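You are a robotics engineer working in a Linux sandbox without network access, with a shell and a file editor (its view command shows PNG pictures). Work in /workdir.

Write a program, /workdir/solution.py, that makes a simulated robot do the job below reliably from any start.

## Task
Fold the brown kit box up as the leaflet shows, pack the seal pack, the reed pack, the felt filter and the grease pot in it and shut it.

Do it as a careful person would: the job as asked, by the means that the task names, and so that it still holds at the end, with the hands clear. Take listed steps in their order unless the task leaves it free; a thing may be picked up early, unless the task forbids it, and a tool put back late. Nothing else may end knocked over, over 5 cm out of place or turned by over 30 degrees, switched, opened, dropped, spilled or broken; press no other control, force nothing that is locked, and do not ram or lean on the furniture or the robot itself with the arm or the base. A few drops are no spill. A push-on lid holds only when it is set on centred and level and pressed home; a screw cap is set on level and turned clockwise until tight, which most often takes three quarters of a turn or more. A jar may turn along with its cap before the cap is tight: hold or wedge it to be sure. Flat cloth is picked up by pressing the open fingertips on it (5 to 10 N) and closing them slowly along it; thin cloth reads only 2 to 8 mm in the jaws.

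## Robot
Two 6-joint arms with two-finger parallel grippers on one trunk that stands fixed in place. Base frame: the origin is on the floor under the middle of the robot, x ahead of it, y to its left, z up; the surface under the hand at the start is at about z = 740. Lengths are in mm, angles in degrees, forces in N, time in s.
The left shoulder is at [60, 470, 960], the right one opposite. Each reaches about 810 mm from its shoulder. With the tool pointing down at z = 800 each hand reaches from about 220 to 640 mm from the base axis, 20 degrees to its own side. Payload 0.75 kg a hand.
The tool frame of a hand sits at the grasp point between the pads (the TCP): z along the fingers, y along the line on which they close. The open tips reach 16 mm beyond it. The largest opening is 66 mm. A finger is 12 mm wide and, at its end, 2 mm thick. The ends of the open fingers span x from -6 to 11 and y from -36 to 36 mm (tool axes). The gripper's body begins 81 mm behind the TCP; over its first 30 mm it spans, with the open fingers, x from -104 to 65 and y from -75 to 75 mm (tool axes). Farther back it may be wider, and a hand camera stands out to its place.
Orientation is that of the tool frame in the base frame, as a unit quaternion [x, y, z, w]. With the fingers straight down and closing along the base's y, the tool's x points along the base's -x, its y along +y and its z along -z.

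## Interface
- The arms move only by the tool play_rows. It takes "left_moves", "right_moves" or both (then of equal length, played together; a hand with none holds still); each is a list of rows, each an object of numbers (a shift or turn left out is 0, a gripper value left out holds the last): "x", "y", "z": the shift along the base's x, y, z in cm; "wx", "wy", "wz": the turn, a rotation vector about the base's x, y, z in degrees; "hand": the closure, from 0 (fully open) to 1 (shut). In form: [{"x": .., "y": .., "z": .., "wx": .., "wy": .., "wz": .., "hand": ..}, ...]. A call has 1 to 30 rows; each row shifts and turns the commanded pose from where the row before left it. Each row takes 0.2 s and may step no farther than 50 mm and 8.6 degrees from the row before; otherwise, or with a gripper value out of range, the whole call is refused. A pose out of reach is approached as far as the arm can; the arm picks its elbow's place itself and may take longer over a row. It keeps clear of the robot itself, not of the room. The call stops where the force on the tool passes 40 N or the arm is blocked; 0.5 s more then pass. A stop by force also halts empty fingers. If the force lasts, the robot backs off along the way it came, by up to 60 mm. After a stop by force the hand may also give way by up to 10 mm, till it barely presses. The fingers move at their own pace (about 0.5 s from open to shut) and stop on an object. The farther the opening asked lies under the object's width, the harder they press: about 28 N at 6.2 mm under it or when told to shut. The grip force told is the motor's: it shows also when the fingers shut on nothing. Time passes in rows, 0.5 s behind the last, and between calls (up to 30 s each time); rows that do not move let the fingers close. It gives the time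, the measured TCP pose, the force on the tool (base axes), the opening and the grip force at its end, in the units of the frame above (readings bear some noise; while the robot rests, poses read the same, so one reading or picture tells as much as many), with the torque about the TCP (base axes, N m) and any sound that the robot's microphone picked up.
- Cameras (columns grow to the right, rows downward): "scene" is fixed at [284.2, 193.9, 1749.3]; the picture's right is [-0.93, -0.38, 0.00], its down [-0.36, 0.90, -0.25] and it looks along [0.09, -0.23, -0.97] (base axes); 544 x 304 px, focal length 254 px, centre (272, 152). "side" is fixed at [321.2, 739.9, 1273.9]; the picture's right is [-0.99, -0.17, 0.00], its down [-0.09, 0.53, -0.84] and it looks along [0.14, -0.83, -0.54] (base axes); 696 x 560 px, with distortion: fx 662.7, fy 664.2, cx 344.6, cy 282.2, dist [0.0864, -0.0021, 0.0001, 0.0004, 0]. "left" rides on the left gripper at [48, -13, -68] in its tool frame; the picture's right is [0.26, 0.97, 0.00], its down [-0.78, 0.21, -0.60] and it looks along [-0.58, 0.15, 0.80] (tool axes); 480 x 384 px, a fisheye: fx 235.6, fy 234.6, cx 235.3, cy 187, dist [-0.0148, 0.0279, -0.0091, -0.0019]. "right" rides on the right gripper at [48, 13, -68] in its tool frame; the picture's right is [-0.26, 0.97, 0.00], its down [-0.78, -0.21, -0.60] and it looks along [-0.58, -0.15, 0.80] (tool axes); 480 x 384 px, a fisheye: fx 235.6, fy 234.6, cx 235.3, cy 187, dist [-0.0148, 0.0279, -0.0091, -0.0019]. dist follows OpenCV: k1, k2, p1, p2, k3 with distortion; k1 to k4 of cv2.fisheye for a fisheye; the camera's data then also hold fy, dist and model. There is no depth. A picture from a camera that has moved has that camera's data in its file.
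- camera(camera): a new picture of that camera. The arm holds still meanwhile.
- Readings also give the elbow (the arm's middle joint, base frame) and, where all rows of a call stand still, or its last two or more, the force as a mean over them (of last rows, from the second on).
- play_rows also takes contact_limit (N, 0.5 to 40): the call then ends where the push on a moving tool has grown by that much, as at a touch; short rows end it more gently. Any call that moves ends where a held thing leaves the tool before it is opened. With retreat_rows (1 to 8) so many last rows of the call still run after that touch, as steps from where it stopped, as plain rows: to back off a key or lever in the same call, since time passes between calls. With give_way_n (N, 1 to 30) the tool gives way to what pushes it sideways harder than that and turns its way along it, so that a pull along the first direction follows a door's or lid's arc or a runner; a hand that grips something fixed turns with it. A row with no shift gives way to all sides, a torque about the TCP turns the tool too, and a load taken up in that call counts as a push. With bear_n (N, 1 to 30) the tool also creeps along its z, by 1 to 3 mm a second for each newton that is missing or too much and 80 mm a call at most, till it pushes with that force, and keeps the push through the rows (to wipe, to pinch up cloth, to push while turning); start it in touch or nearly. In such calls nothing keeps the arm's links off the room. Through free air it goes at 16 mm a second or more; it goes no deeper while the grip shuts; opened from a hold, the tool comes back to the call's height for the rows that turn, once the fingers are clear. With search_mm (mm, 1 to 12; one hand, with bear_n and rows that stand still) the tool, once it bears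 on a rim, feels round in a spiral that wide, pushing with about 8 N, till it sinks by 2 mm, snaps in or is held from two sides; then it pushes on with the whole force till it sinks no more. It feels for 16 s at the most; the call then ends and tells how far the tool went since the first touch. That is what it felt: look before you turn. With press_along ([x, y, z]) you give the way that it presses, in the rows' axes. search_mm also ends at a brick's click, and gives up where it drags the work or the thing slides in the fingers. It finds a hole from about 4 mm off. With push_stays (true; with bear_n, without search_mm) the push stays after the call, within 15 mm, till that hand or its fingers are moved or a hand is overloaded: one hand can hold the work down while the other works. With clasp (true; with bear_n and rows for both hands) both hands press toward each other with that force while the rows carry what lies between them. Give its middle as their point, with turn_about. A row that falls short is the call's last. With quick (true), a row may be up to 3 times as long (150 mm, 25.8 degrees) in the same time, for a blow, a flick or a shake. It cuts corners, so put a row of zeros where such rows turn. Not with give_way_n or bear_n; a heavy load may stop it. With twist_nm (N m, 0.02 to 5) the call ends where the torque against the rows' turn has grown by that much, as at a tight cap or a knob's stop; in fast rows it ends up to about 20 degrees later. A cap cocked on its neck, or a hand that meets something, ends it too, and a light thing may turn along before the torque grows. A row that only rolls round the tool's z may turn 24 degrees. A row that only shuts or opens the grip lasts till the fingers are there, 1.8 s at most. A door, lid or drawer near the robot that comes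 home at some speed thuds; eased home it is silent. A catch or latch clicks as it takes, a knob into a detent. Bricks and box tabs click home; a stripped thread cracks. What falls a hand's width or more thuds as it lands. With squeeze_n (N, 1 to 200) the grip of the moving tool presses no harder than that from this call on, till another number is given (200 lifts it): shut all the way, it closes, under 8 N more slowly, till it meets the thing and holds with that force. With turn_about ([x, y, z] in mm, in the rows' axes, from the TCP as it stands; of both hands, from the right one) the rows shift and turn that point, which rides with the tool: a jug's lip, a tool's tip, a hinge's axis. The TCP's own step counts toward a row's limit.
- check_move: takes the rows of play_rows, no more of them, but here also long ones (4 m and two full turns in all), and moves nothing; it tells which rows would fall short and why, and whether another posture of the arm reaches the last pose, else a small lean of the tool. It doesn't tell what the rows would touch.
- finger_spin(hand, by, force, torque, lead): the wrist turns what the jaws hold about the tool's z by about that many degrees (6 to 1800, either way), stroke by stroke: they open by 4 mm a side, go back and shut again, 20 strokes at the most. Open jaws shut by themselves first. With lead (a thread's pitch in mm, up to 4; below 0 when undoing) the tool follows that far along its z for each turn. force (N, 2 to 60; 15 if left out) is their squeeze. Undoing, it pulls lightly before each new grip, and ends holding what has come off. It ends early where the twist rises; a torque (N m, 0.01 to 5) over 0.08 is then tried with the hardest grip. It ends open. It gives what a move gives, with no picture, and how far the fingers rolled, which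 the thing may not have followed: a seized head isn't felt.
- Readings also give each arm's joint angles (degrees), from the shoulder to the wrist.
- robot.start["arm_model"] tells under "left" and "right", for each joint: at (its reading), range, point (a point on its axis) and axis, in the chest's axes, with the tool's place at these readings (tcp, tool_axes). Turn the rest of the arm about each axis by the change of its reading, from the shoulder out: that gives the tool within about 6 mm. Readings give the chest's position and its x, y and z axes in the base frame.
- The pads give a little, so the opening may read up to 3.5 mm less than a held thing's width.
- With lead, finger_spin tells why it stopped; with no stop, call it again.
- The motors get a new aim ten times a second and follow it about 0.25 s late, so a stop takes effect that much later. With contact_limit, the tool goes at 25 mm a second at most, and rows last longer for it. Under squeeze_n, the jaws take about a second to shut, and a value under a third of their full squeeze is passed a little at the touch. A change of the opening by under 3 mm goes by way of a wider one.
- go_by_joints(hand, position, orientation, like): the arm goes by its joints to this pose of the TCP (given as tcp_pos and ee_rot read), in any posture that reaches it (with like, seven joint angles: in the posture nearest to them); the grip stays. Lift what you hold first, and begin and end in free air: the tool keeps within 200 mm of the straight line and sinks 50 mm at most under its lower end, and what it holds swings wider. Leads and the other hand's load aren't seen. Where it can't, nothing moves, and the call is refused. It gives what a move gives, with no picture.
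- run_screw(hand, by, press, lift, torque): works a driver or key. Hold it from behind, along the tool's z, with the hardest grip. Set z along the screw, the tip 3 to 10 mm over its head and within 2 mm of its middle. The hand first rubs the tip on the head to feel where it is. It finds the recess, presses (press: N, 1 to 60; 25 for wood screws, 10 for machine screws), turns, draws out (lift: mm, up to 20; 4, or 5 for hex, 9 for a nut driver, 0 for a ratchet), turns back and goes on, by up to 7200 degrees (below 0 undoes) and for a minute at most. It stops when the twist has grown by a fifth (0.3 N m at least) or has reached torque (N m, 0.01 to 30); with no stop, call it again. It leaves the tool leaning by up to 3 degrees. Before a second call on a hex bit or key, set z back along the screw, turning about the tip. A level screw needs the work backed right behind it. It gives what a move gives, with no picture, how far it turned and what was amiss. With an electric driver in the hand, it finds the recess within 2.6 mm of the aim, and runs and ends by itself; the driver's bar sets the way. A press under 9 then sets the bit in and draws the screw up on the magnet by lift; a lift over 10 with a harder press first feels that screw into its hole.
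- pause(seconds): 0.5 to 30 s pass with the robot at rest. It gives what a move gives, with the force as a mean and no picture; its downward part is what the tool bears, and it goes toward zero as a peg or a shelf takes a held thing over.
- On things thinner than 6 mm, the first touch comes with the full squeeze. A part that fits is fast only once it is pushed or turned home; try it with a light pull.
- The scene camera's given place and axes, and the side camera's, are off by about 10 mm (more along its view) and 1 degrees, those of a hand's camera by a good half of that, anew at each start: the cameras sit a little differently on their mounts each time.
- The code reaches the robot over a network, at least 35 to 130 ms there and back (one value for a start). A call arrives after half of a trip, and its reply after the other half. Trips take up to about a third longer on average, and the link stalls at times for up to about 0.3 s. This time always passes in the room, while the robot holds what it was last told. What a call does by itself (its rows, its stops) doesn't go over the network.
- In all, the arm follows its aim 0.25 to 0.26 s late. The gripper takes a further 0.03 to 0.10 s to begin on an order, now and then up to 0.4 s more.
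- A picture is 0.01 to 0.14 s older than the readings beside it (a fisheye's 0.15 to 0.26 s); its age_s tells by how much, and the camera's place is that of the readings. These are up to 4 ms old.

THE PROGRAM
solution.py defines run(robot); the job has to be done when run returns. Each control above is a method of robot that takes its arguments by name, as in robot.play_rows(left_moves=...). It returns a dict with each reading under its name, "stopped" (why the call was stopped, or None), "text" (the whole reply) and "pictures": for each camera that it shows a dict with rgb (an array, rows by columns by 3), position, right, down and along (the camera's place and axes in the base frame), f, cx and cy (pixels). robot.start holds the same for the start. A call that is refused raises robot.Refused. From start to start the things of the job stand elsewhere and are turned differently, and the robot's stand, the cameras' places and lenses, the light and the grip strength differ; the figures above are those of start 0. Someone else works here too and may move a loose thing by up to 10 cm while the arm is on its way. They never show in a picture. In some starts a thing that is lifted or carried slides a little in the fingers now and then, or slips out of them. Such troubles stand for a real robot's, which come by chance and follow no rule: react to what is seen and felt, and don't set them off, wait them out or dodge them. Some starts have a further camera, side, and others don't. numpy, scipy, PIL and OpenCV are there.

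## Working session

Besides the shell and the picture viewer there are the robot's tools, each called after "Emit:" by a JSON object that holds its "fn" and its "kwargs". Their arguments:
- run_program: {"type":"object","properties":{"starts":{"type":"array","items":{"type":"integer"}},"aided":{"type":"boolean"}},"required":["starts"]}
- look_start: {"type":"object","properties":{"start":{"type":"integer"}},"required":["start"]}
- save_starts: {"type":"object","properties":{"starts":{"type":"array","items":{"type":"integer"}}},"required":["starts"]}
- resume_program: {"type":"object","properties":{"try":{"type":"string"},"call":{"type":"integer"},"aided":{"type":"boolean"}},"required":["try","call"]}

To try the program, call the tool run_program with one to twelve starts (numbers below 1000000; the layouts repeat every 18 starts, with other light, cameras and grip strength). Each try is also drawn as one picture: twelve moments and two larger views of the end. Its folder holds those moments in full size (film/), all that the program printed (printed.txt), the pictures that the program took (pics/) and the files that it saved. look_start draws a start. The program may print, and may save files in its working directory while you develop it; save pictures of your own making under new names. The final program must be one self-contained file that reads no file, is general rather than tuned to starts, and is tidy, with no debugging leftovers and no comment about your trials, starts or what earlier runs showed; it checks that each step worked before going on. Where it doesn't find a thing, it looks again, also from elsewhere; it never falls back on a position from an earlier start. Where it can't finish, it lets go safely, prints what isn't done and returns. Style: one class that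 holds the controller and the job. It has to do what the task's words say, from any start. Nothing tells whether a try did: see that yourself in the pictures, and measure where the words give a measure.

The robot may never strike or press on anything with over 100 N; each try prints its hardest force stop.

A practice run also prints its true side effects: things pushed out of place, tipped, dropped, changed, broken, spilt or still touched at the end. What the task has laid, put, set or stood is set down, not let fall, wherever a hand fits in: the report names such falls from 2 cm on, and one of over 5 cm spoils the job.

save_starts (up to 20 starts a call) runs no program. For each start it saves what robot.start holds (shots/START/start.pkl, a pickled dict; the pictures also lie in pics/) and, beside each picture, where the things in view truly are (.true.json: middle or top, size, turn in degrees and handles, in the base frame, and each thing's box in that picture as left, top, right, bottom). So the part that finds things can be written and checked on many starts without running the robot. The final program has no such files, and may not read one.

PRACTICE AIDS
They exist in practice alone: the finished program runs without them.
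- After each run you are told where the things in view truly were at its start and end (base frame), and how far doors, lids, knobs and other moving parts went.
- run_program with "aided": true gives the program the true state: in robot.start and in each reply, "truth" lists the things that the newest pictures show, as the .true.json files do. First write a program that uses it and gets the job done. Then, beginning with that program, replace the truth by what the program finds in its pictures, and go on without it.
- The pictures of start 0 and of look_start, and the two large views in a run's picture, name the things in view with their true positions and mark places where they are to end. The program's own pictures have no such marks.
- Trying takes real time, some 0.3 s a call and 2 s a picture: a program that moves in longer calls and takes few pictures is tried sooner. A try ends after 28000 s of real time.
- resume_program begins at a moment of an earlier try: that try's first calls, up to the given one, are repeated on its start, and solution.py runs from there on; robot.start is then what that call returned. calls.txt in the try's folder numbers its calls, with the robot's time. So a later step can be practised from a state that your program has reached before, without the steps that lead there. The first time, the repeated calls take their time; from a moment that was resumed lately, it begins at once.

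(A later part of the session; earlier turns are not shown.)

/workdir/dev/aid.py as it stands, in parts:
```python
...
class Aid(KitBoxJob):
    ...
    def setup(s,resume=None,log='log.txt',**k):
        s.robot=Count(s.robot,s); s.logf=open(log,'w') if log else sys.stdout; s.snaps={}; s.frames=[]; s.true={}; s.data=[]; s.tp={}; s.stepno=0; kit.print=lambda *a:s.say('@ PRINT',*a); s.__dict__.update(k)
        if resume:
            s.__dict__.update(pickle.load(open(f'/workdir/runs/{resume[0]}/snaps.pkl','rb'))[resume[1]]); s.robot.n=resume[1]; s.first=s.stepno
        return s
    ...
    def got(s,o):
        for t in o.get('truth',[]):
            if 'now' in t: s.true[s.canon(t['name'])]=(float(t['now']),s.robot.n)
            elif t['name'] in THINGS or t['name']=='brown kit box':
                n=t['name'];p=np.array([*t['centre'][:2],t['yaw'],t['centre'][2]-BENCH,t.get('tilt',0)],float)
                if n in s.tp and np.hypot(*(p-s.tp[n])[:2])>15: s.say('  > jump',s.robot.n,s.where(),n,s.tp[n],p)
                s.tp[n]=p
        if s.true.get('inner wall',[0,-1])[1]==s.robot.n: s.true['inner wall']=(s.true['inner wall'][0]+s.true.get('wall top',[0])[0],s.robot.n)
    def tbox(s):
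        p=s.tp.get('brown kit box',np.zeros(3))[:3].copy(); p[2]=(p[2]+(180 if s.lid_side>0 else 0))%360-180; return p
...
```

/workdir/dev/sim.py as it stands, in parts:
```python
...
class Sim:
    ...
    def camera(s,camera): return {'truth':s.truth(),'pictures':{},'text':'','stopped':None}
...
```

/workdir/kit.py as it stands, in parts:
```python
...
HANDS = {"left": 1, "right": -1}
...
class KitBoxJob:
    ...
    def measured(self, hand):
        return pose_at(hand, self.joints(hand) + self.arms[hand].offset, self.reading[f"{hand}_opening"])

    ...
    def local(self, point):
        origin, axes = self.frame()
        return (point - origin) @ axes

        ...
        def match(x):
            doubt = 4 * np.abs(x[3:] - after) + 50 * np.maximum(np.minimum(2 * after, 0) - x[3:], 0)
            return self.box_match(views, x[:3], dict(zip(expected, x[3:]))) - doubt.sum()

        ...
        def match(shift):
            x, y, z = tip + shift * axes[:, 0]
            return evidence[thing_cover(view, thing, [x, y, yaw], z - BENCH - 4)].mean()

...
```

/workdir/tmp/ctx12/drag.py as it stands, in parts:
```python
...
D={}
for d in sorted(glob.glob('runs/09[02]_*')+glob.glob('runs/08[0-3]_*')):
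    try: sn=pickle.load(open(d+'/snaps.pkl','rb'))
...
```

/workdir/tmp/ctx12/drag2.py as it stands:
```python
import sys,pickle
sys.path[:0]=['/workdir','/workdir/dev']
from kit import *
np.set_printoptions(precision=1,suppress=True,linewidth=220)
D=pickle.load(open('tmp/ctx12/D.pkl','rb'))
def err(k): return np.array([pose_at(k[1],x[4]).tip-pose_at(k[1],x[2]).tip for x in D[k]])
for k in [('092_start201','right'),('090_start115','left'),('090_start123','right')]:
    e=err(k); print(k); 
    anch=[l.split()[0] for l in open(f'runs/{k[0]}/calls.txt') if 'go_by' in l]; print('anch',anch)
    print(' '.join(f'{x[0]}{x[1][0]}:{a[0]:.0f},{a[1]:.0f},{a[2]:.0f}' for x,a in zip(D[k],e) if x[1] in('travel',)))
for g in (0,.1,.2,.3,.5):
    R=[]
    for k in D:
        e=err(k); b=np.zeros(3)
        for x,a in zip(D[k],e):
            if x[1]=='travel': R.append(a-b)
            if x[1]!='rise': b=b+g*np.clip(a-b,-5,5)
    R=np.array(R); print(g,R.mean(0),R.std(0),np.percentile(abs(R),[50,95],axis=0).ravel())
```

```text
truly, at the start (base frame, mm): brown kit box middle [461.0, -44.0, 741.0], turned 0.0 degrees; seal pack middle [652.0, 192.0, 750.0], turned 137.0 degrees; brown kit box inside top [461.0, -42.0, 743.0], turned 0.0 degrees; reed pack middle [373.0, 323.0, 749.0], turned -170.0 degrees; felt filter middle [489.0, -421.0, 750.0], turned -141.0 degrees; grease pot middle [291.0, -277.0, 750.0], turned -31.0 degrees; brown kit box left back ear middle [343.0, 63.0, 741.0], turned to 0.0 degrees (shut 90.0, open 0.0); brown kit box left lid wing middle [353.0, 171.0, 741.0], turned to 0.0 degrees (shut 90.0, open 0.0); brown kit box back wall middle [461.0, 64.0, 741.0], turned to -0.0 degrees (shut 90.0, open 0.0); brown kit box lid middle [461.0, 167.0,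 741.0], turned to 0.0 degrees (shut 90.0, open 0.0); brown kit box left front ear middle [343.0, -152.0, 741.0], turned to -0.0 degrees (shut 90.0, open 0.0); brown kit box left side middle [343.0, -44.0, 741.0], turned to 0.0 degrees (shut 90.0, open 0.0); brown kit box inner wall middle [462.0, -211.0, 741.0], turned to -0.0 degrees (shut 90.0, open 0.0); brown kit box wall top middle [461.0, -182.0, 741.0], turned to -0.0 degrees (shut 90.0, open 0.0); brown kit box front wall middle [461.0, -152.0, 741.0], turned to -0.0 degrees (shut 90.0, open 0.0); brown kit box lid flap middle [460.0, 266.0, 741.0], turned to 0.0 degrees (shut 90.0, open 0.0)
truly, at the end (base frame, mm): brown kit box middle [426.0, -67.0, 741.0], turned -1.0 degrees; seal pack middle [398.0, -91.0, 753.0], turned -91.0 degrees; brown kit box inside top [426.0, -65.0, 743.0], turned -1.0 degrees; reed pack middle [465.0, -93.0, 752.0], turned -90.0 degrees; felt filter middle [469.0, -28.0, 753.0], turned -52.0 degrees; grease pot middle [404.0, -28.0, 753.0], turned 60.0 degrees; brown kit box wall top middle [425.0, -145.0, 794.0], turned to 93.3 degrees (shut 90.0, open 0.0); brown kit box left front ear middle [363.0, -144.0, 767.0], turned to 89.6 degrees (shut 90.0, open 0.0); brown kit box front wall middle [425.0, -149.0, 768.0], turned to 89.5 degrees (shut 90.0, open 0.0); brown kit box inner wall middle [425.0, -141.0, 768.0], turned to 86.0 degrees (shut 90.0, open 0.0); brown kit box lid flap middle [425.0, -137.0, 772.0], turned to 87.1 degrees (shut 90.0, open 0.0); brown kit box right front ear middle [487.0, -146.0, 768.0], turned to 89.6 degrees (shut 90.0, open 0.0)
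truly, parts that move: brown kit box left back ear turns from 90 (shut) to 0 (open) degrees: 0 at the start, -58.2 to 147.3 on the way, 89.5 at the end; brown kit box left lid wing turns from 90 (shut) to 0 (open) degrees: 0 at the start, 0 to 162.1 on the way, 93.4 at the end; brown kit box back wall turns from 90 (shut) to 0 (open) degrees: -0 at the start, -0.4 to 90.5 on the way, 87.6 at the end; brown kit box lid turns from 90 (shut) to 0 (open) degrees: 0 at the start, -1 to 92.6 on the way, 92.6 at the end; brown kit box left front ear turns from 90 (shut) to 0 (open) degrees: -0 at the start, -58.2 to 141.8 on the way, 89.6 at the end; brown kit box left side turns from 90 (shut) to 0 (open) degrees: 0 at the start, 0 to 154.7 on the way, 91.2 at the end; brown kit box inner wall turns from 90 (shut) to 0 (open) degrees: -0 at the start, -0 to 109.6 on the way, 86 at the end; brown kit box wall top turns from 90 (shut) to 0 (open) degrees: -0 at the start, -0 to 97.3 on the way, 93.3 at the end

start 213: the program ran to its end; ended at 1369 s after 560 calls; force stops 0; side effects: none; picture: runs/094_start213/film.png
truly, at the start (base frame, mm): brown kit box middle [470.0, 70.0, 741.0], turned -178.0 degrees; seal pack middle [543.0, 387.0, 750.0], turned -98.0 degrees; brown kit box inside top [470.0, 68.0, 743.0], turned -178.0 degrees; reed pack middle [656.0, 502.0, 749.0], turned -177.0 degrees; felt filter middle [705.0, -194.0, 750.0], turned 151.0 degrees; grease pot middle [441.0, -320.0, 750.0], turned -157.0 degrees; brown kit box right back ear middle [355.0, -42.0, 741.0], turned to 0.0 degrees (shut 90.0, open 0.0); brown kit box right front ear middle [348.0, 173.0, 741.0], turned to -0.0 degrees (shut 90.0, open 0.0);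 brown kit box right side middle [351.0, 66.0, 741.0], turned to 0.0 degrees (shut 90.0, open 0.0); brown kit box right lid wing middle [369.0, -148.0, 741.0], turned to 0.0 degrees (shut 90.0, open 0.0); brown kit box wall top middle [465.0, 208.0, 741.0], turned to -0.0 degrees (shut 90.0, open 0.0); brown kit box inner wall middle [464.0, 237.0, 741.0], turned to -0.0 degrees (shut 90.0, open 0.0); brown kit box front wall middle [466.0, 178.0, 741.0], turned to -0.0 degrees (shut 90.0, open 0.0); brown kit box back wall middle [473.0, -39.0, 741.0], turned to -0.0 degrees (shut 90.0, open 0.0); brown kit box lid middle [476.0, -142.0, 741.0], turned to 0.0 degrees (shut 90.0, open 0.0); brown kit box left front ear middle [584.0, 181.0, 741.0], turned to -0.0 degrees (shut 90.0, open 0.0)
truly, at the end (base frame, mm): brown kit box middle [424.0, 56.0, 741.0], turned -180.0 degrees; seal pack middle [452.0, 81.0, 753.0], turned 90.0 degrees; brown kit box inside top [424.0, 55.0, 743.0], turned -180.0 degrees; reed pack middle [381.0, 82.0, 752.0], turned 90.0 degrees; felt filter middle [383.0, 15.0, 753.0], turned 91.0 degrees; grease pot middle [445.0, 17.0, 753.0], turned 116.0 degrees; brown kit box wall top middle [424.0, 135.0, 794.0], turned to 94.1 degrees (shut 90.0, open 0.0); brown kit box right front ear middle [361.0, 134.0, 768.0], turned to 89.6 degrees (shut 90.0, open 0.0); brown kit box front wall middle [424.0, 138.0, 768.0], turned to 89.5 degrees (shut 90.0, open 0.0); brown kit box inner wall middle [424.0, 131.0, 768.0], turned to 85.1 degrees (shut 90.0, open 0.0); brown kit box lid flap middle [424.0, 126.0, 772.0], turned to 87.3 degrees (shut 90.0, open 0.0); brown kit box left front ear middle [486.0, 135.0, 768.0], turned to 89.6 degrees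 (shut 90.0, open 0.0)
truly, parts that move: brown kit box right back ear turns from 90 (shut) to 0 (open) degrees: 0 at the start, -50.7 to 148.6 on the way, 89.5 at the end; brown kit box right front ear turns from 90 (shut) to 0 (open) degrees: -0 at the start, -50.7 to 145.2 on the way, 89.6 at the end; brown kit box right side turns from 90 (shut) to 0 (open) degrees: 0 at the start, 0 to 152.5 on the way, 89.9 at the end; brown kit box right lid wing turns from 90 (shut) to 0 (open) degrees: 0 at the start, 0 to 160.8 on the way, 93.6 at the end; brown kit box wall top turns from 90 (shut) to 0 (open) degrees: -0 at the start, -0 to 96.8 on the way, 94.1 at the end; brown kit box inner wall turns from 90 (shut) to 0 (open) degrees: -0 at the start, -0 to 110.2 on the way, 85.1 at the end; brown kit box front wall turns from 90 (shut) to 0 (open) degrees: -0 at the start, -0.7 to 90.8 on the way, 89.5 at the end; brown kit box back wall turns from 90 (shut) to 0 (open) degrees: -0 at the start, -0.1 to 90.5 on the way, 87.6 at the end

start 214: the program ran to its end; ended at 1388 s after 603 calls; force stops 0; side effects: none; picture: runs/094_start214/film.png
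truly, at the start (base frame, mm): brown kit box middle [490.0, -49.0, 741.0], turned 9.0 degrees; seal pack middle [655.0, 361.0, 750.0], turned -167.0 degrees; brown kit box inside top [490.0, -47.0, 743.0], turned 9.0 degrees; reed pack middle [536.0, 344.0, 749.0], turned -92.0 degrees; felt filter middle [443.0, -321.0, 750.0], turned 115.0 degrees; grease pot middle [339.0, -278.0, 750.0], turned 98.0 degrees; brown kit box left front ear middle [391.0, -174.0, 741.0], turned to -0.0 degrees (shut 90.0, open 0.0); brown kit box left side middle [373.0, -68.0, 741.0], turned to 0.0 degrees (shut 90.0, open 0.0); brown kit box left lid wing middle [349.0, 145.0, 741.0], turned to 0.0 degrees (shut 90.0, open 0.0); brown kit box front wall middle [508.0, -156.0, 741.0], turned to -0.0 degrees (shut 90.0, open 0.0); brown kit box wall top middle [513.0, -185.0, 741.0], turned to -0.0 degrees (shut 90.0, open 0.0); brown kit box inner wall middle [517.0, -214.0, 741.0], turned to -0.0 degrees (shut 90.0, open 0.0); brown kit box left back ear middle [356.0, 38.0, 741.0], turned to 0.0 degrees (shut 90.0, open 0.0); brown kit box lid middle [455.0, 160.0, 741.0], turned to 0.0 degrees (shut 90.0, open 0.0); brown kit box lid flap middle [439.0, 257.0, 741.0], turned to 0.0 degrees (shut 90.0, open 0.0); brown kit box back wall middle [472.0, 58.0, 741.0], turned to -0.0 degrees (shut 90.0, open 0.0)
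truly, at the end (base frame, mm): brown kit box middle [424.0, -69.0, 741.0], turned -2.0 degrees; seal pack middle [397.0, -95.0, 753.0], turned -91.0 degrees; brown kit box inside top [424.0, -68.0, 743.0], turned -2.0 degrees; reed pack middle [463.0, -95.0, 752.0], turned -92.0 degrees; felt filter middle [466.0, -32.0, 753.0], turned -156.0 degrees; grease pot middle [405.0, -30.0, 753.0], turned -172.0 degrees; brown kit box wall top middle [422.0, -148.0, 794.0], turned to 94.2 degrees (shut 90.0, open 0.0); brown kit box left front ear middle [360.0, -146.0, 768.0], turned to 89.6 degrees (shut 90.0, open 0.0); brown kit box front wall middle [422.0, -151.0, 768.0], turned to 89.5 degrees (shut 90.0, open 0.0); brown kit box inner wall middle [422.0, -144.0, 768.0], turned to 85.0 degrees (shut 90.0, open 0.0); brown kit box lid flap middle [422.0, -139.0, 767.0], turned to 85.4 degrees (shut 90.0, open 0.0); brown kit box right front ear middle [484.0, -149.0, 768.0], turned to 89.6 degrees (shut 90.0, open 0.0)
truly, parts that move: brown kit box left front ear turns from 90 (shut) to 0 (open) degrees: -0 at the start, -45.8 to 143.1 on the way, 89.6 at the end; brown kit box left side turns from 90 (shut) to 0 (open) degrees: 0 at the start, 0 to 151.1 on the way, 91 at the end; brown kit box left lid wing turns from 90 (shut) to 0 (open) degrees: 0 at the start, 0 to 162.5 on the way, 93.8 at the end; brown kit box front wall turns from 90 (shut) to 0 (open) degrees: -0 at the start, -0.2 to 91 on the way, 89.5 at the end; brown kit box wall top turns from 90 (shut) to 0 (open) degrees: -0 at the start, -0 to 97.1 on the way, 94.2 at the end; brown kit box inner wall turns from 90 (shut) to 0 (open) degrees: -0 at the start, -0 to 109.2 on the way, 85 at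 the end; brown kit box left back ear turns from 90 (shut) to 0 (open) degrees: 0 at the start, -45.8 to 145.8 on the way, 89.5 at the end; brown kit box lid turns from 90 (shut) to 0 (open) degrees: 0 at the start, -0.7 to 94.4 on the way, 94.4 at the end

start 215: the program ran to its end; ended at 1394 s after 593 calls; force stops 0; side effects: none; picture: runs/094_start215/film.png
truly, at the start (base frame, mm): brown kit box middle [489.0, 47.0, 741.0], turned -12.0 degrees; seal pack middle [544.0, 427.0, 750.0], turned -100.0 degrees; brown kit box inside top [490.0, 49.0, 743.0], turned -12.0 degrees; reed pack middle [349.0, 318.0, 749.0], turned -174.0 degrees; felt filter middle [566.0, -299.0, 750.0], turned -101.0 degrees; grease pot middle [319.0, -215.0, 750.0], turned -9.0 degrees; brown kit box left back ear middle [396.0, 177.0, 741.0], turned to 0.0 degrees (shut 90.0, open 0.0); brown kit box left lid wing middle [429.0, 279.0, 741.0], turned to 0.0 degrees (shut 90.0, open 0.0); brown kit box left side middle [374.0, 72.0, 741.0], turned to 0.0 degrees (shut 90.0, open 0.0); brown kit box back wall middle [512.0, 153.0, 741.0], turned to -0.0 degrees (shut 90.0, open 0.0); brown kit box left front ear middle [351.0, -33.0, 741.0], turned to -0.0 degrees (shut 90.0, open 0.0); brown kit box lid middle [533.0, 254.0, 741.0], turned to 0.0 degrees (shut 90.0, open 0.0); brown kit box inner wall middle [454.0, -117.0, 741.0], turned to -0.0 degrees (shut 90.0, open 0.0); brown kit box wall top middle [460.0, -88.0, 741.0], turned to -0.0 degrees (shut 90.0, open 0.0); brown kit box front wall middle [467.0, -59.0, 741.0], turned to -0.0 degrees (shut 90.0, open 0.0); brown kit box lid flap middle [554.0, 350.0, 741.0], turned to 0.0 degrees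 (shut 90.0, open 0.0)
truly, at the end (base frame, mm): brown kit box middle [434.0, -66.0, 741.0], turned 0.0 degrees; seal pack middle [404.0, -93.0, 753.0], turned -91.0 degrees; brown kit box inside top [434.0, -65.0, 743.0], turned 0.0 degrees; reed pack middle [474.0, -95.0, 752.0], turned -90.0 degrees; felt filter middle [477.0, -27.0, 753.0], turned -12.0 degrees; grease pot middle [414.0, -29.0, 753.0], turned 83.0 degrees; brown kit box wall top middle [434.0, -145.0, 794.0], turned to 92.9 degrees (shut 90.0, open 0.0); brown kit box left front ear middle [372.0, -144.0, 768.0], turned to 89.6 degrees (shut 90.0, open 0.0); brown kit box front wall middle [434.0, -148.0, 768.0], turned to 89.5 degrees (shut 90.0, open 0.0); brown kit box inner wall middle [434.0, -141.0, 768.0], turned to 86.3 degrees (shut 90.0, open 0.0); brown kit box lid flap middle [434.0, -137.0, 771.0], turned to 86.9 degrees (shut 90.0, open 0.0); brown kit box right front ear middle [496.0, -145.0, 768.0], turned to 89.6 degrees (shut 90.0, open 0.0)
truly, parts that move: brown kit box left back ear turns from 90 (shut) to 0 (open) degrees: 0 at the start, -40.8 to 145.5 on the way, 89.5 at the end; brown kit box left lid wing turns from 90 (shut) to 0 (open) degrees: 0 at the start, 0 to 160.9 on the way, 93.7 at the end; brown kit box left side turns from 90 (shut) to 0 (open) degrees: 0 at the start, 0 to 149.8 on the way, 90.8 at the end; brown kit box back wall turns from 90 (shut) to 0 (open) degrees: -0 at the start, -0.3 to 90.5 on the way, 87.7 at the end; brown kit box left front ear turns from 90 (shut) to 0 (open) degrees: -0 at the start, -40.8 to 141.8 on the way, 89.6 at the end; brown kit box lid turns from 90 (shut) to 0 (open) degrees: 0 at the start, -1.1 to 92.9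 on the way, 92.9 at the end; brown kit box inner wall turns from 90 (shut) to 0 (open) degrees: -0 at the start, -0 to 109.6 on the way, 86.3 at the end; brown kit box wall top turns from 90 (shut) to 0 (open) degrees: -0 at the start, -0 to 97.6 on the way, 92.9 at the end

start 216: the program ran to its end; ended at 1393 s after 596 calls; force stops 0; side effects: none; picture: runs/094_start216/film.png
truly, at the start (base frame, mm): brown kit box middle [449.0, 33.0, 741.0], turned 168.0 degrees; seal pack middle [343.0, 286.0, 750.0], turned -65.0 degrees; brown kit box inside top [448.0, 31.0, 743.0], turned 168.0 degrees; reed pack middle [499.0, 287.0, 749.0], turned -170.0 degrees; felt filter middle [576.0, -433.0, 750.0], turned 25.0 degrees; grease pot middle [417.0, -387.0, 750.0], turned -102.0 degrees; brown kit box lid flap middle [386.0, -271.0, 741.0], turned to 0.0 degrees (shut 90.0, open 0.0); brown kit box lid middle [406.0, -174.0, 741.0], turned to 0.0 degrees (shut 90.0, open 0.0); brown kit box left lid wing middle [511.0, -199.0, 741.0], turned to 0.0 degrees (shut 90.0, open 0.0); brown kit box right lid wing middle [300.0, -156.0, 741.0], turned to 0.0 degrees (shut 90.0, open 0.0); brown kit box back wall middle [427.0, -73.0, 741.0], turned to -0.0 degrees (shut 90.0, open 0.0); brown kit box left back ear middle [543.0, -96.0, 741.0], turned to 0.0 degrees (shut 90.0, open 0.0); brown kit box right back ear middle [311.0, -49.0, 741.0], turned to 0.0 degrees (shut 90.0, open 0.0); brown kit box right side middle [333.0, 56.0, 741.0], turned to 0.0 degrees (shut 90.0, open 0.0); brown kit box right front ear middle [355.0, 162.0, 741.0], turned to -0.0 degrees (shut 90.0, open 0.0); brown kit box left side middle [564.0, 9.0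, 741.0], turned to 0.0 degrees (shut 90.0, open 0.0)
truly, at the end (base frame, mm): brown kit box middle [431.0, 66.0, 741.0], turned -180.0 degrees; seal pack middle [459.0, 93.0, 753.0], turned -90.0 degrees; brown kit box inside top [431.0, 64.0, 743.0], turned -180.0 degrees; reed pack middle [392.0, 93.0, 752.0], turned 91.0 degrees; felt filter middle [393.0, 26.0, 753.0], turned -65.0 degrees; grease pot middle [453.0, 26.0, 753.0], turned 168.0 degrees; brown kit box wall top middle [431.0, 145.0, 794.0], turned to 94.1 degrees (shut 90.0, open 0.0); brown kit box right front ear middle [368.0, 144.0, 768.0], turned to 89.6 degrees (shut 90.0, open 0.0); brown kit box front wall middle [431.0, 148.0, 768.0], turned to 89.5 degrees (shut 90.0, open 0.0); brown kit box inner wall middle [431.0, 141.0, 768.0], turned to 85.1 degrees (shut 90.0, open 0.0); brown kit box lid flap middle [431.0, 136.0, 772.0], turned to 87.1 degrees (shut 90.0, open 0.0); brown kit box left front ear middle [493.0, 145.0, 768.0], turned to 89.6 degrees (shut 90.0, open 0.0)
truly, parts that move: brown kit box lid flap turns from 90 (shut) to 0 (open) degrees: 0 at the start, 0 to 127.1 on the way, 87.1 at the end; brown kit box lid turns from 90 (shut) to 0 (open) degrees: 0 at the start, -0.9 to 92.6 on the way, 92.6 at the end; brown kit box left lid wing turns from 90 (shut) to 0 (open) degrees: 0 at the start, 0 to 160.8 on the way, 95.9 at the end; brown kit box right lid wing turns from 90 (shut) to 0 (open) degrees: 0 at the start, 0 to 161.5 on the way, 93.4 at the end; brown kit box back wall turns from 90 (shut) to 0 (open) degrees: -0 at the start, -0.3 to 90.5 on the way, 87.6 at the end; brown kit box left back ear turns from 90 (shut) to 0 (open) degrees: 0 at the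 start, -71.4 to 141.8 on the way, 89.5 at the end; brown kit box right back ear turns from 90 (shut) to 0 (open) degrees: 0 at the start, -58 to 148.4 on the way, 89.5 at the end; brown kit box right side turns from 90 (shut) to 0 (open) degrees: 0 at the start, 0 to 154.6 on the way, 90 at the end

start 217: the program ran to its end; ended at 1420 s after 599 calls; force stops 0; side effects: none; picture: runs/094_start217/film.png
truly, at the start (base frame, mm): brown kit box middle [398.0, -40.0, 741.0], turned -22.0 degrees; seal pack middle [467.0, 407.0, 750.0], turned -3.0 degrees; brown kit box inside top [398.0, -38.0, 743.0], turned -22.0 degrees; reed pack middle [597.0, 326.0, 749.0], turned 60.0 degrees; felt filter middle [548.0, -276.0, 750.0], turned -87.0 degrees; grease pot middle [426.0, -414.0, 750.0], turned 105.0 degrees; brown kit box left lid wing middle [379.0, 200.0, 741.0], turned to 0.0 degrees (shut 90.0, open 0.0); brown kit box left back ear middle [329.0, 104.0, 741.0], turned to 0.0 degrees (shut 90.0, open 0.0); brown kit box lid middle [478.0, 156.0, 741.0], turned to 0.0 degrees (shut 90.0, open 0.0); brown kit box back wall middle [439.0, 60.0, 741.0], turned to -0.0 degrees (shut 90.0, open 0.0); brown kit box lid flap middle [515.0, 247.0, 741.0], turned to 0.0 degrees (shut 90.0, open 0.0); brown kit box left side middle [288.0, 5.0, 741.0], turned to 0.0 degrees (shut 90.0, open 0.0); brown kit box wall top middle [345.0, -168.0, 741.0], turned to -0.0 degrees (shut 90.0, open 0.0); brown kit box front wall middle [357.0, -140.0, 741.0], turned to -0.0 degrees (shut 90.0, open 0.0); brown kit box inner wall middle [334.0, -195.0, 741.0], turned to -0.0 degrees (shut 90.0, open 0.0); brown kit box right lid wing middle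 [578.0, 118.0, 741.0], turned to 0.0 degrees (shut 90.0, open 0.0)
truly, at the end (base frame, mm): brown kit box middle [430.0, -69.0, 741.0], turned 0.0 degrees; seal pack middle [401.0, -94.0, 753.0], turned 90.0 degrees; brown kit box inside top [430.0, -67.0, 743.0], turned 0.0 degrees; reed pack middle [469.0, -96.0, 752.0], turned 90.0 degrees; felt filter middle [471.0, -28.0, 753.0], turned 3.0 degrees; grease pot middle [409.0, -29.0, 753.0], turned -165.0 degrees; brown kit box wall top middle [430.0, -147.0, 794.0], turned to 93.1 degrees (shut 90.0, open 0.0); brown kit box left front ear middle [368.0, -147.0, 768.0], turned to 89.6 degrees (shut 90.0, open 0.0); brown kit box front wall middle [430.0, -151.0, 768.0], turned to 89.5 degrees (shut 90.0, open 0.0); brown kit box inner wall middle [430.0, -143.0, 768.0], turned to 86.1 degrees (shut 90.0, open 0.0); brown kit box lid flap middle [430.0, -139.0, 772.0], turned to 87.1 degrees (shut 90.0, open 0.0); brown kit box right front ear middle [492.0, -147.0, 768.0], turned to 89.6 degrees (shut 90.0, open 0.0)
truly, parts that move: brown kit box left lid wing turns from 90 (shut) to 0 (open) degrees: 0 at the start, 0 to 159.8 on the way, 94 at the end; brown kit box left back ear turns from 90 (shut) to 0 (open) degrees: 0 at the start, -50.6 to 148.3 on the way, 89.5 at the end; brown kit box lid turns from 90 (shut) to 0 (open) degrees: 0 at the start, -0.9 to 92.6 on the way, 92.6 at the end; brown kit box back wall turns from 90 (shut) to 0 (open) degrees: -0 at the start, -0.4 to 90.5 on the way, 87.6 at the end; brown kit box lid flap turns from 90 (shut) to 0 (open) degrees: 0 at the start, 0 to 124.5 on the way, 87.1 at the end; brown kit box left side turns from 90 (shut) to 0 (open) degrees: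 0 at the start, 0 to 152.4 on the way, 89.9 at the end; brown kit box wall top turns from 90 (shut) to 0 (open) degrees: -0 at the start, -1.3 to 96.7 on the way, 93.1 at the end; brown kit box front wall turns from 90 (shut) to 0 (open) degrees: -0 at the start, -0.1 to 91.1 on the way, 89.5 at the end

start 218: the program ran to its end; ended at 1440 s after 598 calls; force stops 0; side effects: none; picture: runs/094_start218/film.png
truly, at the start (base frame, mm): brown kit box middle [423.0, 137.0, 741.0], turned 15.0 degrees; seal pack middle [637.0, 420.0, 750.0], turned 41.0 degrees; brown kit box inside top [423.0, 138.0, 743.0], turned 15.0 degrees; reed pack middle [538.0, 430.0, 749.0], turned -24.0 degrees; felt filter middle [304.0, -209.0, 750.0], turned -97.0 degrees; grease pot middle [460.0, -230.0, 750.0], turned 149.0 degrees; brown kit box lid middle [368.0, 341.0, 741.0], turned to 0.0 degrees (shut 90.0, open 0.0); brown kit box left lid wing middle [263.0, 315.0, 741.0], turned to 0.0 degrees (shut 90.0, open 0.0); brown kit box back wall middle [395.0, 241.0, 741.0], turned to -0.0 degrees (shut 90.0, open 0.0); brown kit box lid flap middle [342.0, 435.0, 741.0], turned to 0.0 degrees (shut 90.0, open 0.0); brown kit box left back ear middle [281.0, 209.0, 741.0], turned to 0.0 degrees (shut 90.0, open 0.0); brown kit box left front ear middle [338.0, 2.0, 741.0], turned to -0.0 degrees (shut 90.0, open 0.0); brown kit box right lid wing middle [470.0, 372.0, 741.0], turned to 0.0 degrees (shut 90.0, open 0.0); brown kit box right back ear middle [509.0, 272.0, 741.0], turned to 0.0 degrees (shut 90.0, open 0.0); brown kit box left side middle [309.0, 106.0, 741.0], turned to 0.0 degrees (shut 90.0, open 0.0); brown kit box wall top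 middle [460.0, 3.0, 741.0], turned to -0.0 degrees (shut 90.0, open 0.0)
truly, at the end (base frame, mm): brown kit box middle [433.0, -64.0, 741.0], turned 0.0 degrees; seal pack middle [406.0, -89.0, 753.0], turned 91.0 degrees; brown kit box inside top [433.0, -62.0, 743.0], turned 0.0 degrees; reed pack middle [473.0, -89.0, 752.0], turned 91.0 degrees; felt filter middle [474.0, -23.0, 753.0], turned -9.0 degrees; grease pot middle [413.0, -25.0, 753.0], turned -118.0 degrees; brown kit box wall top middle [434.0, -142.0, 794.0], turned to 94.0 degrees (shut 90.0, open 0.0); brown kit box left front ear middle [372.0, -143.0, 768.0], turned to 89.6 degrees (shut 90.0, open 0.0); brown kit box front wall middle [434.0, -146.0, 768.0], turned to 89.5 degrees (shut 90.0, open 0.0); brown kit box inner wall middle [434.0, -139.0, 768.0], turned to 85.2 degrees (shut 90.0, open 0.0); brown kit box lid flap middle [434.0, -134.0, 772.0], turned to 87.4 degrees (shut 90.0, open 0.0); brown kit box right front ear middle [496.0, -142.0, 768.0], turned to 89.6 degrees (shut 90.0, open 0.0)
truly, parts that move: brown kit box lid turns from 90 (shut) to 0 (open) degrees: 0 at the start, -0.8 to 92.3 on the way, 92.3 at the end; brown kit box left lid wing turns from 90 (shut) to 0 (open) degrees: 0 at the start, 0 to 162.5 on the way, 93.8 at the end; brown kit box back wall turns from 90 (shut) to 0 (open) degrees: -0 at the start, -0.5 to 90.5 on the way, 87.6 at the end; brown kit box lid flap turns from 90 (shut) to 0 (open) degrees: 0 at the start, 0 to 125.9 on the way, 87.4 at the end; brown kit box left back ear turns from 90 (shut) to 0 (open) degrees: 0 at the start, -52.3 to 147.9 on the way, 89.5 at the end; brown kit box left front ear turns from 90 (shut)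 to 0 (open) degrees: -0 at the start, -52.3 to 143.2 on the way, 89.6 at the end; brown kit box right lid wing turns from 90 (shut) to 0 (open) degrees: 0 at the start, 0 to 165.5 on the way, 98.9 at the end; brown kit box right back ear turns from 90 (shut) to 0 (open) degrees: 0 at the start, -63.5 to 143.4 on the way, 89.5 at the end

start 219: the program ran to its end; ended at 1352 s after 569 calls; force stops 0; side effects: none; picture: runs/094_start219/film.png
truly, at the start (base frame, mm): brown kit box middle [424.0, -60.0, 741.0], turned 18.0 degrees; seal pack middle [586.0, 332.0, 750.0], turned 160.0 degrees; brown kit box inside top [424.0, -58.0, 743.0], turned 18.0 degrees; reed pack middle [347.0, 329.0, 749.0], turned 14.0 degrees; felt filter middle [335.0, -308.0, 750.0], turned 102.0 degrees; grease pot middle [501.0, -331.0, 750.0], turned -69.0 degrees; brown kit box left front ear middle [345.0, -199.0, 741.0], turned to -0.0 degrees (shut 90.0, open 0.0); brown kit box front wall middle [457.0, -163.0, 741.0], turned to -0.0 degrees (shut 90.0, open 0.0); brown kit box wall top middle [467.0, -191.0, 741.0], turned to -0.0 degrees (shut 90.0, open 0.0); brown kit box left side middle [312.0, -96.0, 741.0], turned to 0.0 degrees (shut 90.0, open 0.0); brown kit box inner wall middle [476.0, -219.0, 741.0], turned to -0.0 degrees (shut 90.0, open 0.0); brown kit box lid middle [359.0, 141.0, 741.0], turned to -0.0 degrees (shut 90.0, open 0.0); brown kit box right front ear middle [570.0, -126.0, 741.0], turned to -0.0 degrees (shut 90.0, open 0.0); brown kit box left back ear middle [279.0, 6.0, 741.0], turned to 0.0 degrees (shut 90.0, open 0.0); brown kit box left lid wing middle [256.0, 111.0, 741.0], turned to 0.0 degrees (shut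 90.0, open 0.0); brown kit box back wall middle [391.0, 43.0, 741.0], turned to -0.0 degrees (shut 90.0, open 0.0)
truly, at the end (base frame, mm): brown kit box middle [427.0, -67.0, 741.0], turned -2.0 degrees; seal pack middle [399.0, -90.0, 753.0], turned -92.0 degrees; brown kit box inside top [427.0, -65.0, 743.0], turned -2.0 degrees; reed pack middle [466.0, -92.0, 752.0], turned 89.0 degrees; felt filter middle [470.0, -26.0, 753.0], turned -170.0 degrees; grease pot middle [409.0, -28.0, 753.0], turned 20.0 degrees; brown kit box wall top middle [425.0, -145.0, 794.0], turned to 93.2 degrees (shut 90.0, open 0.0); brown kit box left front ear middle [363.0, -143.0, 768.0], turned to 89.6 degrees (shut 90.0, open 0.0); brown kit box front wall middle [425.0, -149.0, 768.0], turned to 89.5 degrees (shut 90.0, open 0.0); brown kit box inner wall middle [425.0, -141.0, 768.0], turned to 86.0 degrees (shut 90.0, open 0.0); brown kit box lid flap middle [425.0, -137.0, 769.0], turned to 86.1 degrees (shut 90.0, open 0.0); brown kit box right front ear middle [487.0, -147.0, 768.0], turned to 89.6 degrees (shut 90.0, open 0.0)
truly, parts that move: brown kit box left front ear turns from 90 (shut) to 0 (open) degrees: -0 at the start, -65.1 to 142.8 on the way, 89.6 at the end; brown kit box front wall turns from 90 (shut) to 0 (open) degrees: -0 at the start, -0.2 to 90.6 on the way, 89.5 at the end; brown kit box wall top turns from 90 (shut) to 0 (open) degrees: -0 at the start, -1.1 to 97.7 on the way, 93.2 at the end; brown kit box left side turns from 90 (shut) to 0 (open) degrees: 0 at the start, 0 to 156.8 on the way, 90.6 at the end; brown kit box inner wall turns from 90 (shut) to 0 (open) degrees: -0 at the start, -0 to 109.8 on the way, 86 at the end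; brown kit box lid turns from 90 (shut) to 0 (open) degrees: -0 at the start, -0.9 to 93.7 on the way, 93.7 at the end; brown kit box right front ear turns from 90 (shut) to 0 (open) degrees: -0 at the start, -63.5 to 146.1 on the way, 89.6 at the end; brown kit box left back ear turns from 90 (shut) to 0 (open) degrees: 0 at the start, -65.1 to 144.9 on the way, 89.5 at the end

start 220: the program ran to its end; ended at 1355 s after 573 calls; force stops 0; side effects: none; picture: runs/094_start220/film.png
truly, at the start (base frame, mm): brown kit box middle [447.0, -84.0, 741.0], turned -6.0 degrees; seal pack middle [585.0, 364.0, 750.0], turned 155.0 degrees; brown kit box inside top [447.0, -82.0, 743.0], turned -6.0 degrees; reed pack middle [652.0, 276.0, 749.0], turned 4.0 degrees; felt filter middle [620.0, -360.0, 750.0], turned 171.0 degrees; grease pot middle [415.0, -458.0, 750.0], turned 122.0 degrees; brown kit box wall top middle [431.0, -221.0, 741.0], turned to -0.0 degrees (shut 90.0, open 0.0); brown kit box inner wall middle [428.0, -250.0, 741.0], turned to -0.0 degrees (shut 90.0, open 0.0); brown kit box front wall middle [435.0, -191.0, 741.0], turned to -0.0 degrees (shut 90.0, open 0.0); brown kit box left lid wing middle [364.0, 141.0, 741.0], turned to 0.0 degrees (shut 90.0, open 0.0); brown kit box left front ear middle [318.0, -178.0, 741.0], turned to -0.0 degrees (shut 90.0, open 0.0); brown kit box left back ear middle [341.0, 36.0, 741.0], turned to 0.0 degrees (shut 90.0, open 0.0); brown kit box right front ear middle [552.0, -204.0, 741.0], turned to -0.0 degrees (shut 90.0, open 0.0); brown kit box lid middle [470.0, 126.0, 741.0], turned to 0.0 degrees (shut 90.0, open 0.0); brown kit box left side middle [329.0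, -71.0, 741.0], turned to 0.0 degrees (shut 90.0, open 0.0); brown kit box back wall middle [459.0, 24.0, 741.0], turned to -0.0 degrees (shut 90.0, open 0.0)
truly, at the end (base frame, mm): brown kit box middle [434.0, -63.0, 741.0], turned 0.0 degrees; seal pack middle [407.0, -89.0, 753.0], turned -90.0 degrees; brown kit box inside top [434.0, -62.0, 743.0], turned 0.0 degrees; reed pack middle [475.0, -90.0, 752.0], turned 89.0 degrees; felt filter middle [475.0, -22.0, 753.0], turned -100.0 degrees; grease pot middle [415.0, -25.0, 753.0], turned -147.0 degrees; brown kit box wall top middle [434.0, -142.0, 794.0], turned to 93.8 degrees (shut 90.0, open 0.0); brown kit box left front ear middle [373.0, -142.0, 767.0], turned to 89.6 degrees (shut 90.0, open 0.0); brown kit box front wall middle [434.0, -145.0, 768.0], turned to 89.5 degrees (shut 90.0, open 0.0); brown kit box inner wall middle [434.0, -138.0, 768.0], turned to 85.4 degrees (shut 90.0, open 0.0); brown kit box lid flap middle [434.0, -134.0, 771.0], turned to 86.9 degrees (shut 90.0, open 0.0); brown kit box right front ear middle [496.0, -142.0, 768.0], turned to 89.6 degrees (shut 90.0, open 0.0)
truly, parts that move: brown kit box wall top turns from 90 (shut) to 0 (open) degrees: -0 at the start, -0.9 to 97.4 on the way, 93.8 at the end; brown kit box inner wall turns from 90 (shut) to 0 (open) degrees: -0 at the start, -0 to 110 on the way, 85.4 at the end; brown kit box front wall turns from 90 (shut) to 0 (open) degrees: -0 at the start, -0.1 to 91 on the way, 89.5 at the end; brown kit box left lid wing turns from 90 (shut) to 0 (open) degrees: 0 at the start, 0 to 161.3 on the way, 93.6 at the end; brown kit box left front ear turns from 90 (shut) to 0 (open) degrees: -0 at the start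, -56.7 to 144 on the way, 89.6 at the end; brown kit box left back ear turns from 90 (shut) to 0 (open) degrees: 0 at the start, -56.6 to 146.8 on the way, 89.5 at the end; brown kit box right front ear turns from 90 (shut) to 0 (open) degrees: -0 at the start, -64.5 to 145.8 on the way, 89.6 at the end; brown kit box lid turns from 90 (shut) to 0 (open) degrees: 0 at the start, -0.8 to 93 on the way, 92.8 at the end
```

```bash
cd /workdir && cp kit.py tmp/ctx12/kit6.py && ./Q 094; sed -i "s/glob.glob('runs\/09\[02\]_\*')+glob.glob('runs\/08\[0-3\]_\*')/glob.glob('runs\/094_*')/" tmp/ctx12/drag.py && python3 tmp/ctx12/drag.py | cut -c5- && sed -i 's/^for k in \[(.*/for k in []:/' tmp/ctx12/drag2.py && python3 tmp/ctx12/drag2.py | head -3; for d in runs/094_*; do s=${d##*_start}; echo "$s $(awk '/^@10 /{p=1} /^@11 |^@99/{p=0} p' $d/log.txt | grep -E '^#.*(engage|prise)' | sed -n '1,4p' | sed -E 's/#[0-9]+ [a-z_]+:[0-9]+ B \[[^]]*\]//; s/g6[56].[0-9]//; s/  */ /g; s/\. / /g; s/\.\]/]/g; s/\[ /[/g; s/@ box \[[^]]*\]//' | tr '\n' '|')"; done
```

```text
104: DONE;
201: fold_wing:1043 fold_up:900 engage:875 # 360;fold the near wing: row 11 (left hand) at 40 N ;DONE;
206: DONE;
212: DONE;
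213: DONE;
214: DONE;
215: DONE;
216: DONE;
217: DONE;
218: DONE;
219: DONE;
220: DONE;
start104 l 104 [1.54 1.1  0.96 0.77 0.93 0.89] [-0.08  0.13  0.  ] [0.13 0.18 0.35]
start104 r 105 [1.32 1.03 0.97 1.   1.17 1.21] [-0.08  0.18 -0.03] [0.13 0.17 0.27]
start201 l 110 [1.42 1.07 0.98 0.84 0.93 1.06] [-0.03  0.07  0.02] [0.13 0.24 0.37]
start201 r 114 [1.19 1.06 0.9  1.13 1.14 1.41] [-0.04  0.12 -0.02] [0.17 0.28 0.48]
start206 l 101 [1.08 0.99 0.89 0.89 1.26 1.17] [-0.03  0.15 -0.04] [0.17 0.24 0.44]
start206 r 115 [0.93 1.01 0.85 1.08 1.33 0.99] [0.01 0.08 0.05] [0.14 0.22 0.39]
start212 l 107 [1.36 1.09 0.94 0.86 0.91 0.97] [-0.08  0.11 -0.  ] [0.13 0.21 0.34]
start212 r 105 [1.06 1.06 1.   0.86 1.29 0.9 ] [-0.01  0.06  0.02] [0.14 0.18 0.31]
start213 l 101 [1.03 1.1  0.75 0.82 0.83 0.97] [-0.07  0.14 -0.03] [0.14 0.22 0.37]
start213 r 104 [1.61 1.07 0.97 0.94 0.92 1.44] [-0.01  0.07  0.02] [0.16 0.25 0.41]
start214 l 107 [1.4  1.1  0.92 0.85 1.4  1.01] [-0.03  0.13 -0.03] [0.16 0.27 0.45]
start214 r 114 [1.06 1.01 0.91 0.91 1.32 1.16] [ 0.    0.11 -0.  ] [0.14 0.24 0.37]
start215 l 108 [1.   1.1  0.8  0.85 1.26 0.68] [-0.1   0.22 -0.05] [0.13 0.17 0.32]
start215 r 110 [0.76 1.09 0.82 0.95 1.02 1.25] [-0.07  0.15 -0.01] [0.12 0.2  0.31]
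start216 r 101 [1.28 1.04 0.98 0.43 1.42 1.07] [-0.05  0.11 -0.01] [0.12 0.19 0.34]
start216 l 118 [1.07 0.98 0.97 0.8  1.29 0.91] [-0.01  0.11  0.  ] [0.12 0.2  0.33]
start217 l 104 [1.27 1.06 0.88 0.57 1.16 1.12] [-0.05  0.1  -0.  ] [0.13 0.23 0.35]
start217 r 118 [1.63 1.05 0.76 1.04 1.08 1.38] [-0.03  0.11  0.04] [0.13 0.2  0.29]
start218 l 104 [1.25 0.94 1.08 0.7  0.95 1.01] [0.   0.11 0.  ] [0.11 0.21 0.31]
start218 r 118 [1.29 1.01 0.8  1.04 1.03 0.89] [-0.03  0.13 -0.01] [0.12 0.23 0.38]
start219 l 102 [1.54 1.13 0.96 0.78 0.74 1.13] [-0.06  0.13 -0.04] [0.14 0.17 0.33]
start219 r 109 [1.31 1.04 0.86 1.13 0.92 1.45] [-0.04  0.14  0.01] [0.12 0.19 0.29]
start220 l 100 [1.03 1.09 0.93 0.63 1.23 0.9 ] [-0.05  0.15 -0.04] [0.12 0.2  0.39]
start220 r 112 [1.01 0.97 0.79 0.89 0.73 1.1 ] [-0.04  0.21 -0.02] [0.12 0.21 0.42]
0 [ 0.4 -0.2  0.5] [0.9 0.9 1.1] [0.7 0.6 0.8 2.  1.8 2.3]
0.1 [-0.  -0.1  0.1] [0.9 0.9 1.1] [0.7 0.6 0.7 1.8 1.9 2.2]
0.2 [-0.  -0.1  0.1] [1.  1.  1.2] [0.7 0.6 0.7 1.8 1.9 2.3]
104  e [1 -0.1 0.9] f [1 0 13] | e [-2.2 -2.4 0.9] f [-22 8 13] | e [-0.8 -2 -1.7] f [-19 3 -9] | e [-0.9 -1.3 -1.4] f [-18 0 -5] |
201  e [-0.2 -1.2 0.5] f [2 -2 17] | e [-1.1 -0.4 0.1] f [-20 11 10] | e [-0.3 -0.2 -4.5] f [-15 1 -10] | e [-1.3 -0.3 -3.7] f [-18 0 -5] |
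206  e [-0.6 1.4 -0.2] f [2 -0 13] | e [-1.1 -2.3 1.5] f [-21 10 14] | e [0.1 -1.3 -1.2] f [-18 2 -10] | e [-1.2 -1 -3 ] f [-19 3 -5] |
212  e [-0.6 0.6 0.6] f [1 1 10] | e [-2.1 -1.7 1 ] f [-23 10 13] | e [-0.7 -0.6 -2.7] f [-19 4 -9] | e [-1.4 -1 -4.4] f [-16 2 -6] |
213  e [0.1 -0.1 0.6] f [3 -2 16] | e [-1.9 -0.9 0.5] f [-20 7 9] | e [-0.2 -1 -2.3] f [-15 0 -9] | e [-0.2 -0.3 -3.1] f [-19 2 -4] |
214  e [-2.9 1.2 0.6] f [-2 4 15] | e [-1.2 -1 1.1] f [-18 8 11] | e [-0.1 -1.3 -3.4] f [-16 -1 -10] | e [-0.8 -0.5 -3 ] f [-18 1 -6] |
215  e [-0.3 0.6 0.1] f [1 0 11] | e [-0.5 -1.4 1.4] f [-16 4 13] | e [0.3 -0.5 -2.6] f [-16 2 -9] | e [-0.3 -0.8 -3 ] f [-17 1 -5] |
216  e [-2 -0.8 -0.1] f [2 -1 12] | e [-0.7 -2.8 1.7] f [-18 6 10] | e [0.3 -2.6 -0.5] f [-20 4 -9] | e [0.2 -1.6 -1.3] f [-18 0 -5] |
217  e [-0.8 0.6 0.2] f [3 -1 12] | e [-0.7 -1 1.4] f [-18 6 14] | e [-0.1 -0.3 -2.1] f [-18 3 -10] | e [-0.9 -0.1 -4.4] f [-18 2 -7] |
218  e [-0.1 -0.6 0.3] f [3 -2 10] | e [-1.4 -1.6 1.2] f [-21 8 15] | e [-0.2 -1.8 -1.5] f [-16 -1 -9] | e [0.1 -1.6 -1.4] f [-19 2 -4] |
219  e [0.7 0.3 0.4] f [1 1 5] | e [-1.5 -2.3 1.1] f [-21 9 11] | e [0.4 -0.9 -2.5] f [-15 0 -9] | e [-0.4 0.2 -3.5] f [-17 2 -6] |
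220  e [-2.2 0.3 -0.2] f [-0 1 14] | e [-0.7 -1.2 1.3] f [-21 10 14] | e [-0.6 -1 -3.1] f [-17 -0 -9] | e [-0.2 -0.4 -3.1] f [-16 1 -6] |
```

```bash
cd /workdir && ./T 094 201 354 390 'engage|prise|fold_up|^@|\*\*' | cut -c1-120; for d in runs/094_*; do s=${d##*_start}; echo "$s $(awk '/^@10 /{p=1} /^@11 |^@99/{p=0} p' $d/log.txt | grep -E '^#.*(engage)' | sed -n '3,4p' | sed -E 's/#[0-9]+ [a-z_]+:[0-9]+ B//; s/g6[56].[0-9]//; s/  */ /g; s/\. / /g; s/\.\]/]/g; s/\[ /[/g; s/@ box \[[^]]*\]//' | tr '\n' '|')"; done
python3 - <<'E'
import glob,re,numpy as np,collections
M=collections.defaultdict(list)
for d in glob.glob('/workdir/runs/094_*'):
    st=''
    for l in open(d+'/log.txt'):
        m=re.match(r'@(\d+) ',l)
        if m: st=m[1]
        m=re.match(r'#\d+ (\S+) [FB].* f \[([^]]*)\]',l)
        if m: M[st,m[1]].append(np.linalg.norm([float(x) for x in m[2].split()]))
for k,v in sorted(M.items(),key=lambda kv:-max(kv[1]))[:16]: print(k,len(v),round(np.mean(v)),round(max(v)))
E
```

```text
#354 engage:871 B [-107 226 5] e [-0.2 -1.2 0.5] f [2 -2 17] g66.0
#355 engage:875 B [-98 227 5] e [-1.1 -0.4 0.1] f [-20 11 10] g66.0
#356 prise:888 B [-97 227 9] e [-0.3 -0.2 -4.5] f [-15 1 -10] g66.0
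#357 prise:891 B [-94 227 24] e [-1.3 -0.3 -3.7] f [-18 0 -5] g66.0
#358 prise:893 B [-108 227 26] e [1.1 0.1 -1.1] f [6 -7 -6] g66.0
#359 engage:871 B [-110 227 5] e [-2.9 -0.1 -0.1] f [-5 6 10] g66.0
#360 engage:875 B [-111 227 4] e [0 0 0] f [-1 1 3] g66.0
 ** ['FORCE left row 11
@ at fold_wing:1043 fold_up:900 engage:875 go:589 move:586 play:571 # 360
@ PRINT Trying to fold the near wing: a move was stopped: FORCE left row 11
@ box [426 -63 2] [5.3 4 0.4] near wing 15/7
@10 #373 890s fold the near wing
#382 engage:871 B [-108 228 5] e [-1 0.7 0.2] f [0 2 12] g66.0
#383 engage:875 B [-98 225 5] e [-1 -1.7 1.3] f [-18 8 11] g66.0
#384 prise:888 B [-97 225 12] e [0.3 -1.5 -0.1] f [-18 2 -7] g66.0
#385 prise:891 B [-91 225 26] e [1.8 -1.8 -1 ] f [-15 3 -4] g66.0
#386 prise:893 B [-107 227 26] e [1.8 0.2 -1.4] f [6 -7 -5] g66.0
#387 engage:871 B [-108 226 5] e [-0.8 -1.1 0.3] f [-2 3 5] g65.7
#388 engage:875 B [-96 225 5] e [2.8 -1.6 1.4] f [-14 6 8] g66.0
#389 fold_up:903 B [-25 225 22] e [-1.2 -1.6 2.6] f [-8 3 6] g66.0
104  [-108 228 6] e [-1.1 1.1 0.5] f [-4 5 8] | [-97 226 6] e [2.2 -1.5 1.8] f [-15 5 7] |
201  [-110 227 5] e [-2.9 -0.1 -0.1] f [-5 6 10] | [-111 227 4] e [0 0 0] f [-1 1 3] |
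206  [-108 226 5] e [-0.3 -0.7 -0.1] f [-2 1 9] | [-97 225 5] e [2.7 -1.9 1.9] f [-15 5 10] |
212  [-108 226 5] e [-0.8 -0.6 0.3] f [-2 2 9] | [-97 225 5] e [2.2 -1.6 1.5] f [-17 9 10] |
213  [-107 225 6] e [0.2 -1.6 0.5] f [-4 4 6] | [-96 226 5] e [3.5 -1.3 1.5] f [-14 7 7] |
214  [-107 227 6] e [-0.2 -0.3 0.8] f [-2 4 10] | [-96 225 6] e [3 -2.5 2.1] f [-14 7 9] |
215  [-108 226 5] e [-0.5 -0.7 0.1] f [-3 3 10] | [-96 225 5] e [3.2 -1.8 2 ] f [-12 4 7] |
216  [-108 227 5] e [-1 -0 0.1] f [-8 6 10] | [-96 225 5] e [2.8 -1.7 1.7] f [-17 8 9] |
217  [-108 227 5] e [-1.2 0.2 -0.1] f [-3 3 11] | [-97 226 5] e [2.5 -0.9 1.8] f [-16 8 9] |
218  [-108 227 5] e [-0.6 0.4 -0.2] f [-4 5 10] | [-96 225 6] e [3.4 -2.1 2.5] f [-13 4 10] |
219  [-106 225 6] e [1.5 -1.6 0.6] f [-2 1 6] | [-96 226 6] e [3.3 -1.3 1.7] f [-16 10 7] |
220  [-108 229 5] e [-1 1.7 -0.5] f [-5 5 12] | [-97 225 5] e [2.7 -2.5 2.5] f [-13 5 8] |
('2', 'engage:875') 24 23 35
('2', 'fold_up:903') 12 27 31
('11', 'hold:816') 12 21 30
('3', 'engage:875') 24 21 30
('9', 'prise:891') 12 26 30
('9', 'prise:888') 12 25 29
('6', 'engage:875') 24 22 29
('3', 'prise:891') 12 24 29
('2', 'hold:816') 12 22 28
('10', 'engage:875') 26 21 28
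('6', 'hook_tabs:1033') 12 18 28
('3', 'prise:888') 12 20 28
('11', 'engage:875') 24 23 28
('6', 'hold:816') 24 18 28
('3', 'fold_up:903') 12 24 28
('11', 'prise:888') 12 25 27
```

```bash
cd /workdir && cat > solution.py <<'E'
import sys; sys.path[:0]=['/workdir','/workdir/dev']
from aid import *
def run(robot):
    j=Aid(robot).setup(resume=('094_start201',373),log=None); j.reading=robot.start
    o=robot.camera(camera='scene'); j.got(o); j.got(robot.camera(camera='left')); robot.camera(camera='right')
    j.place=j.tbox()+[5,4.4,.5]; print(j.tbox(),j.true['near wing'],j.true['lid'],j.true['back wall'])
    for h in HANDS: print(h,j.local(j.measured(h).tip),j.reading[h+'_wrist_force'])
E
```

```text
(no output)
```

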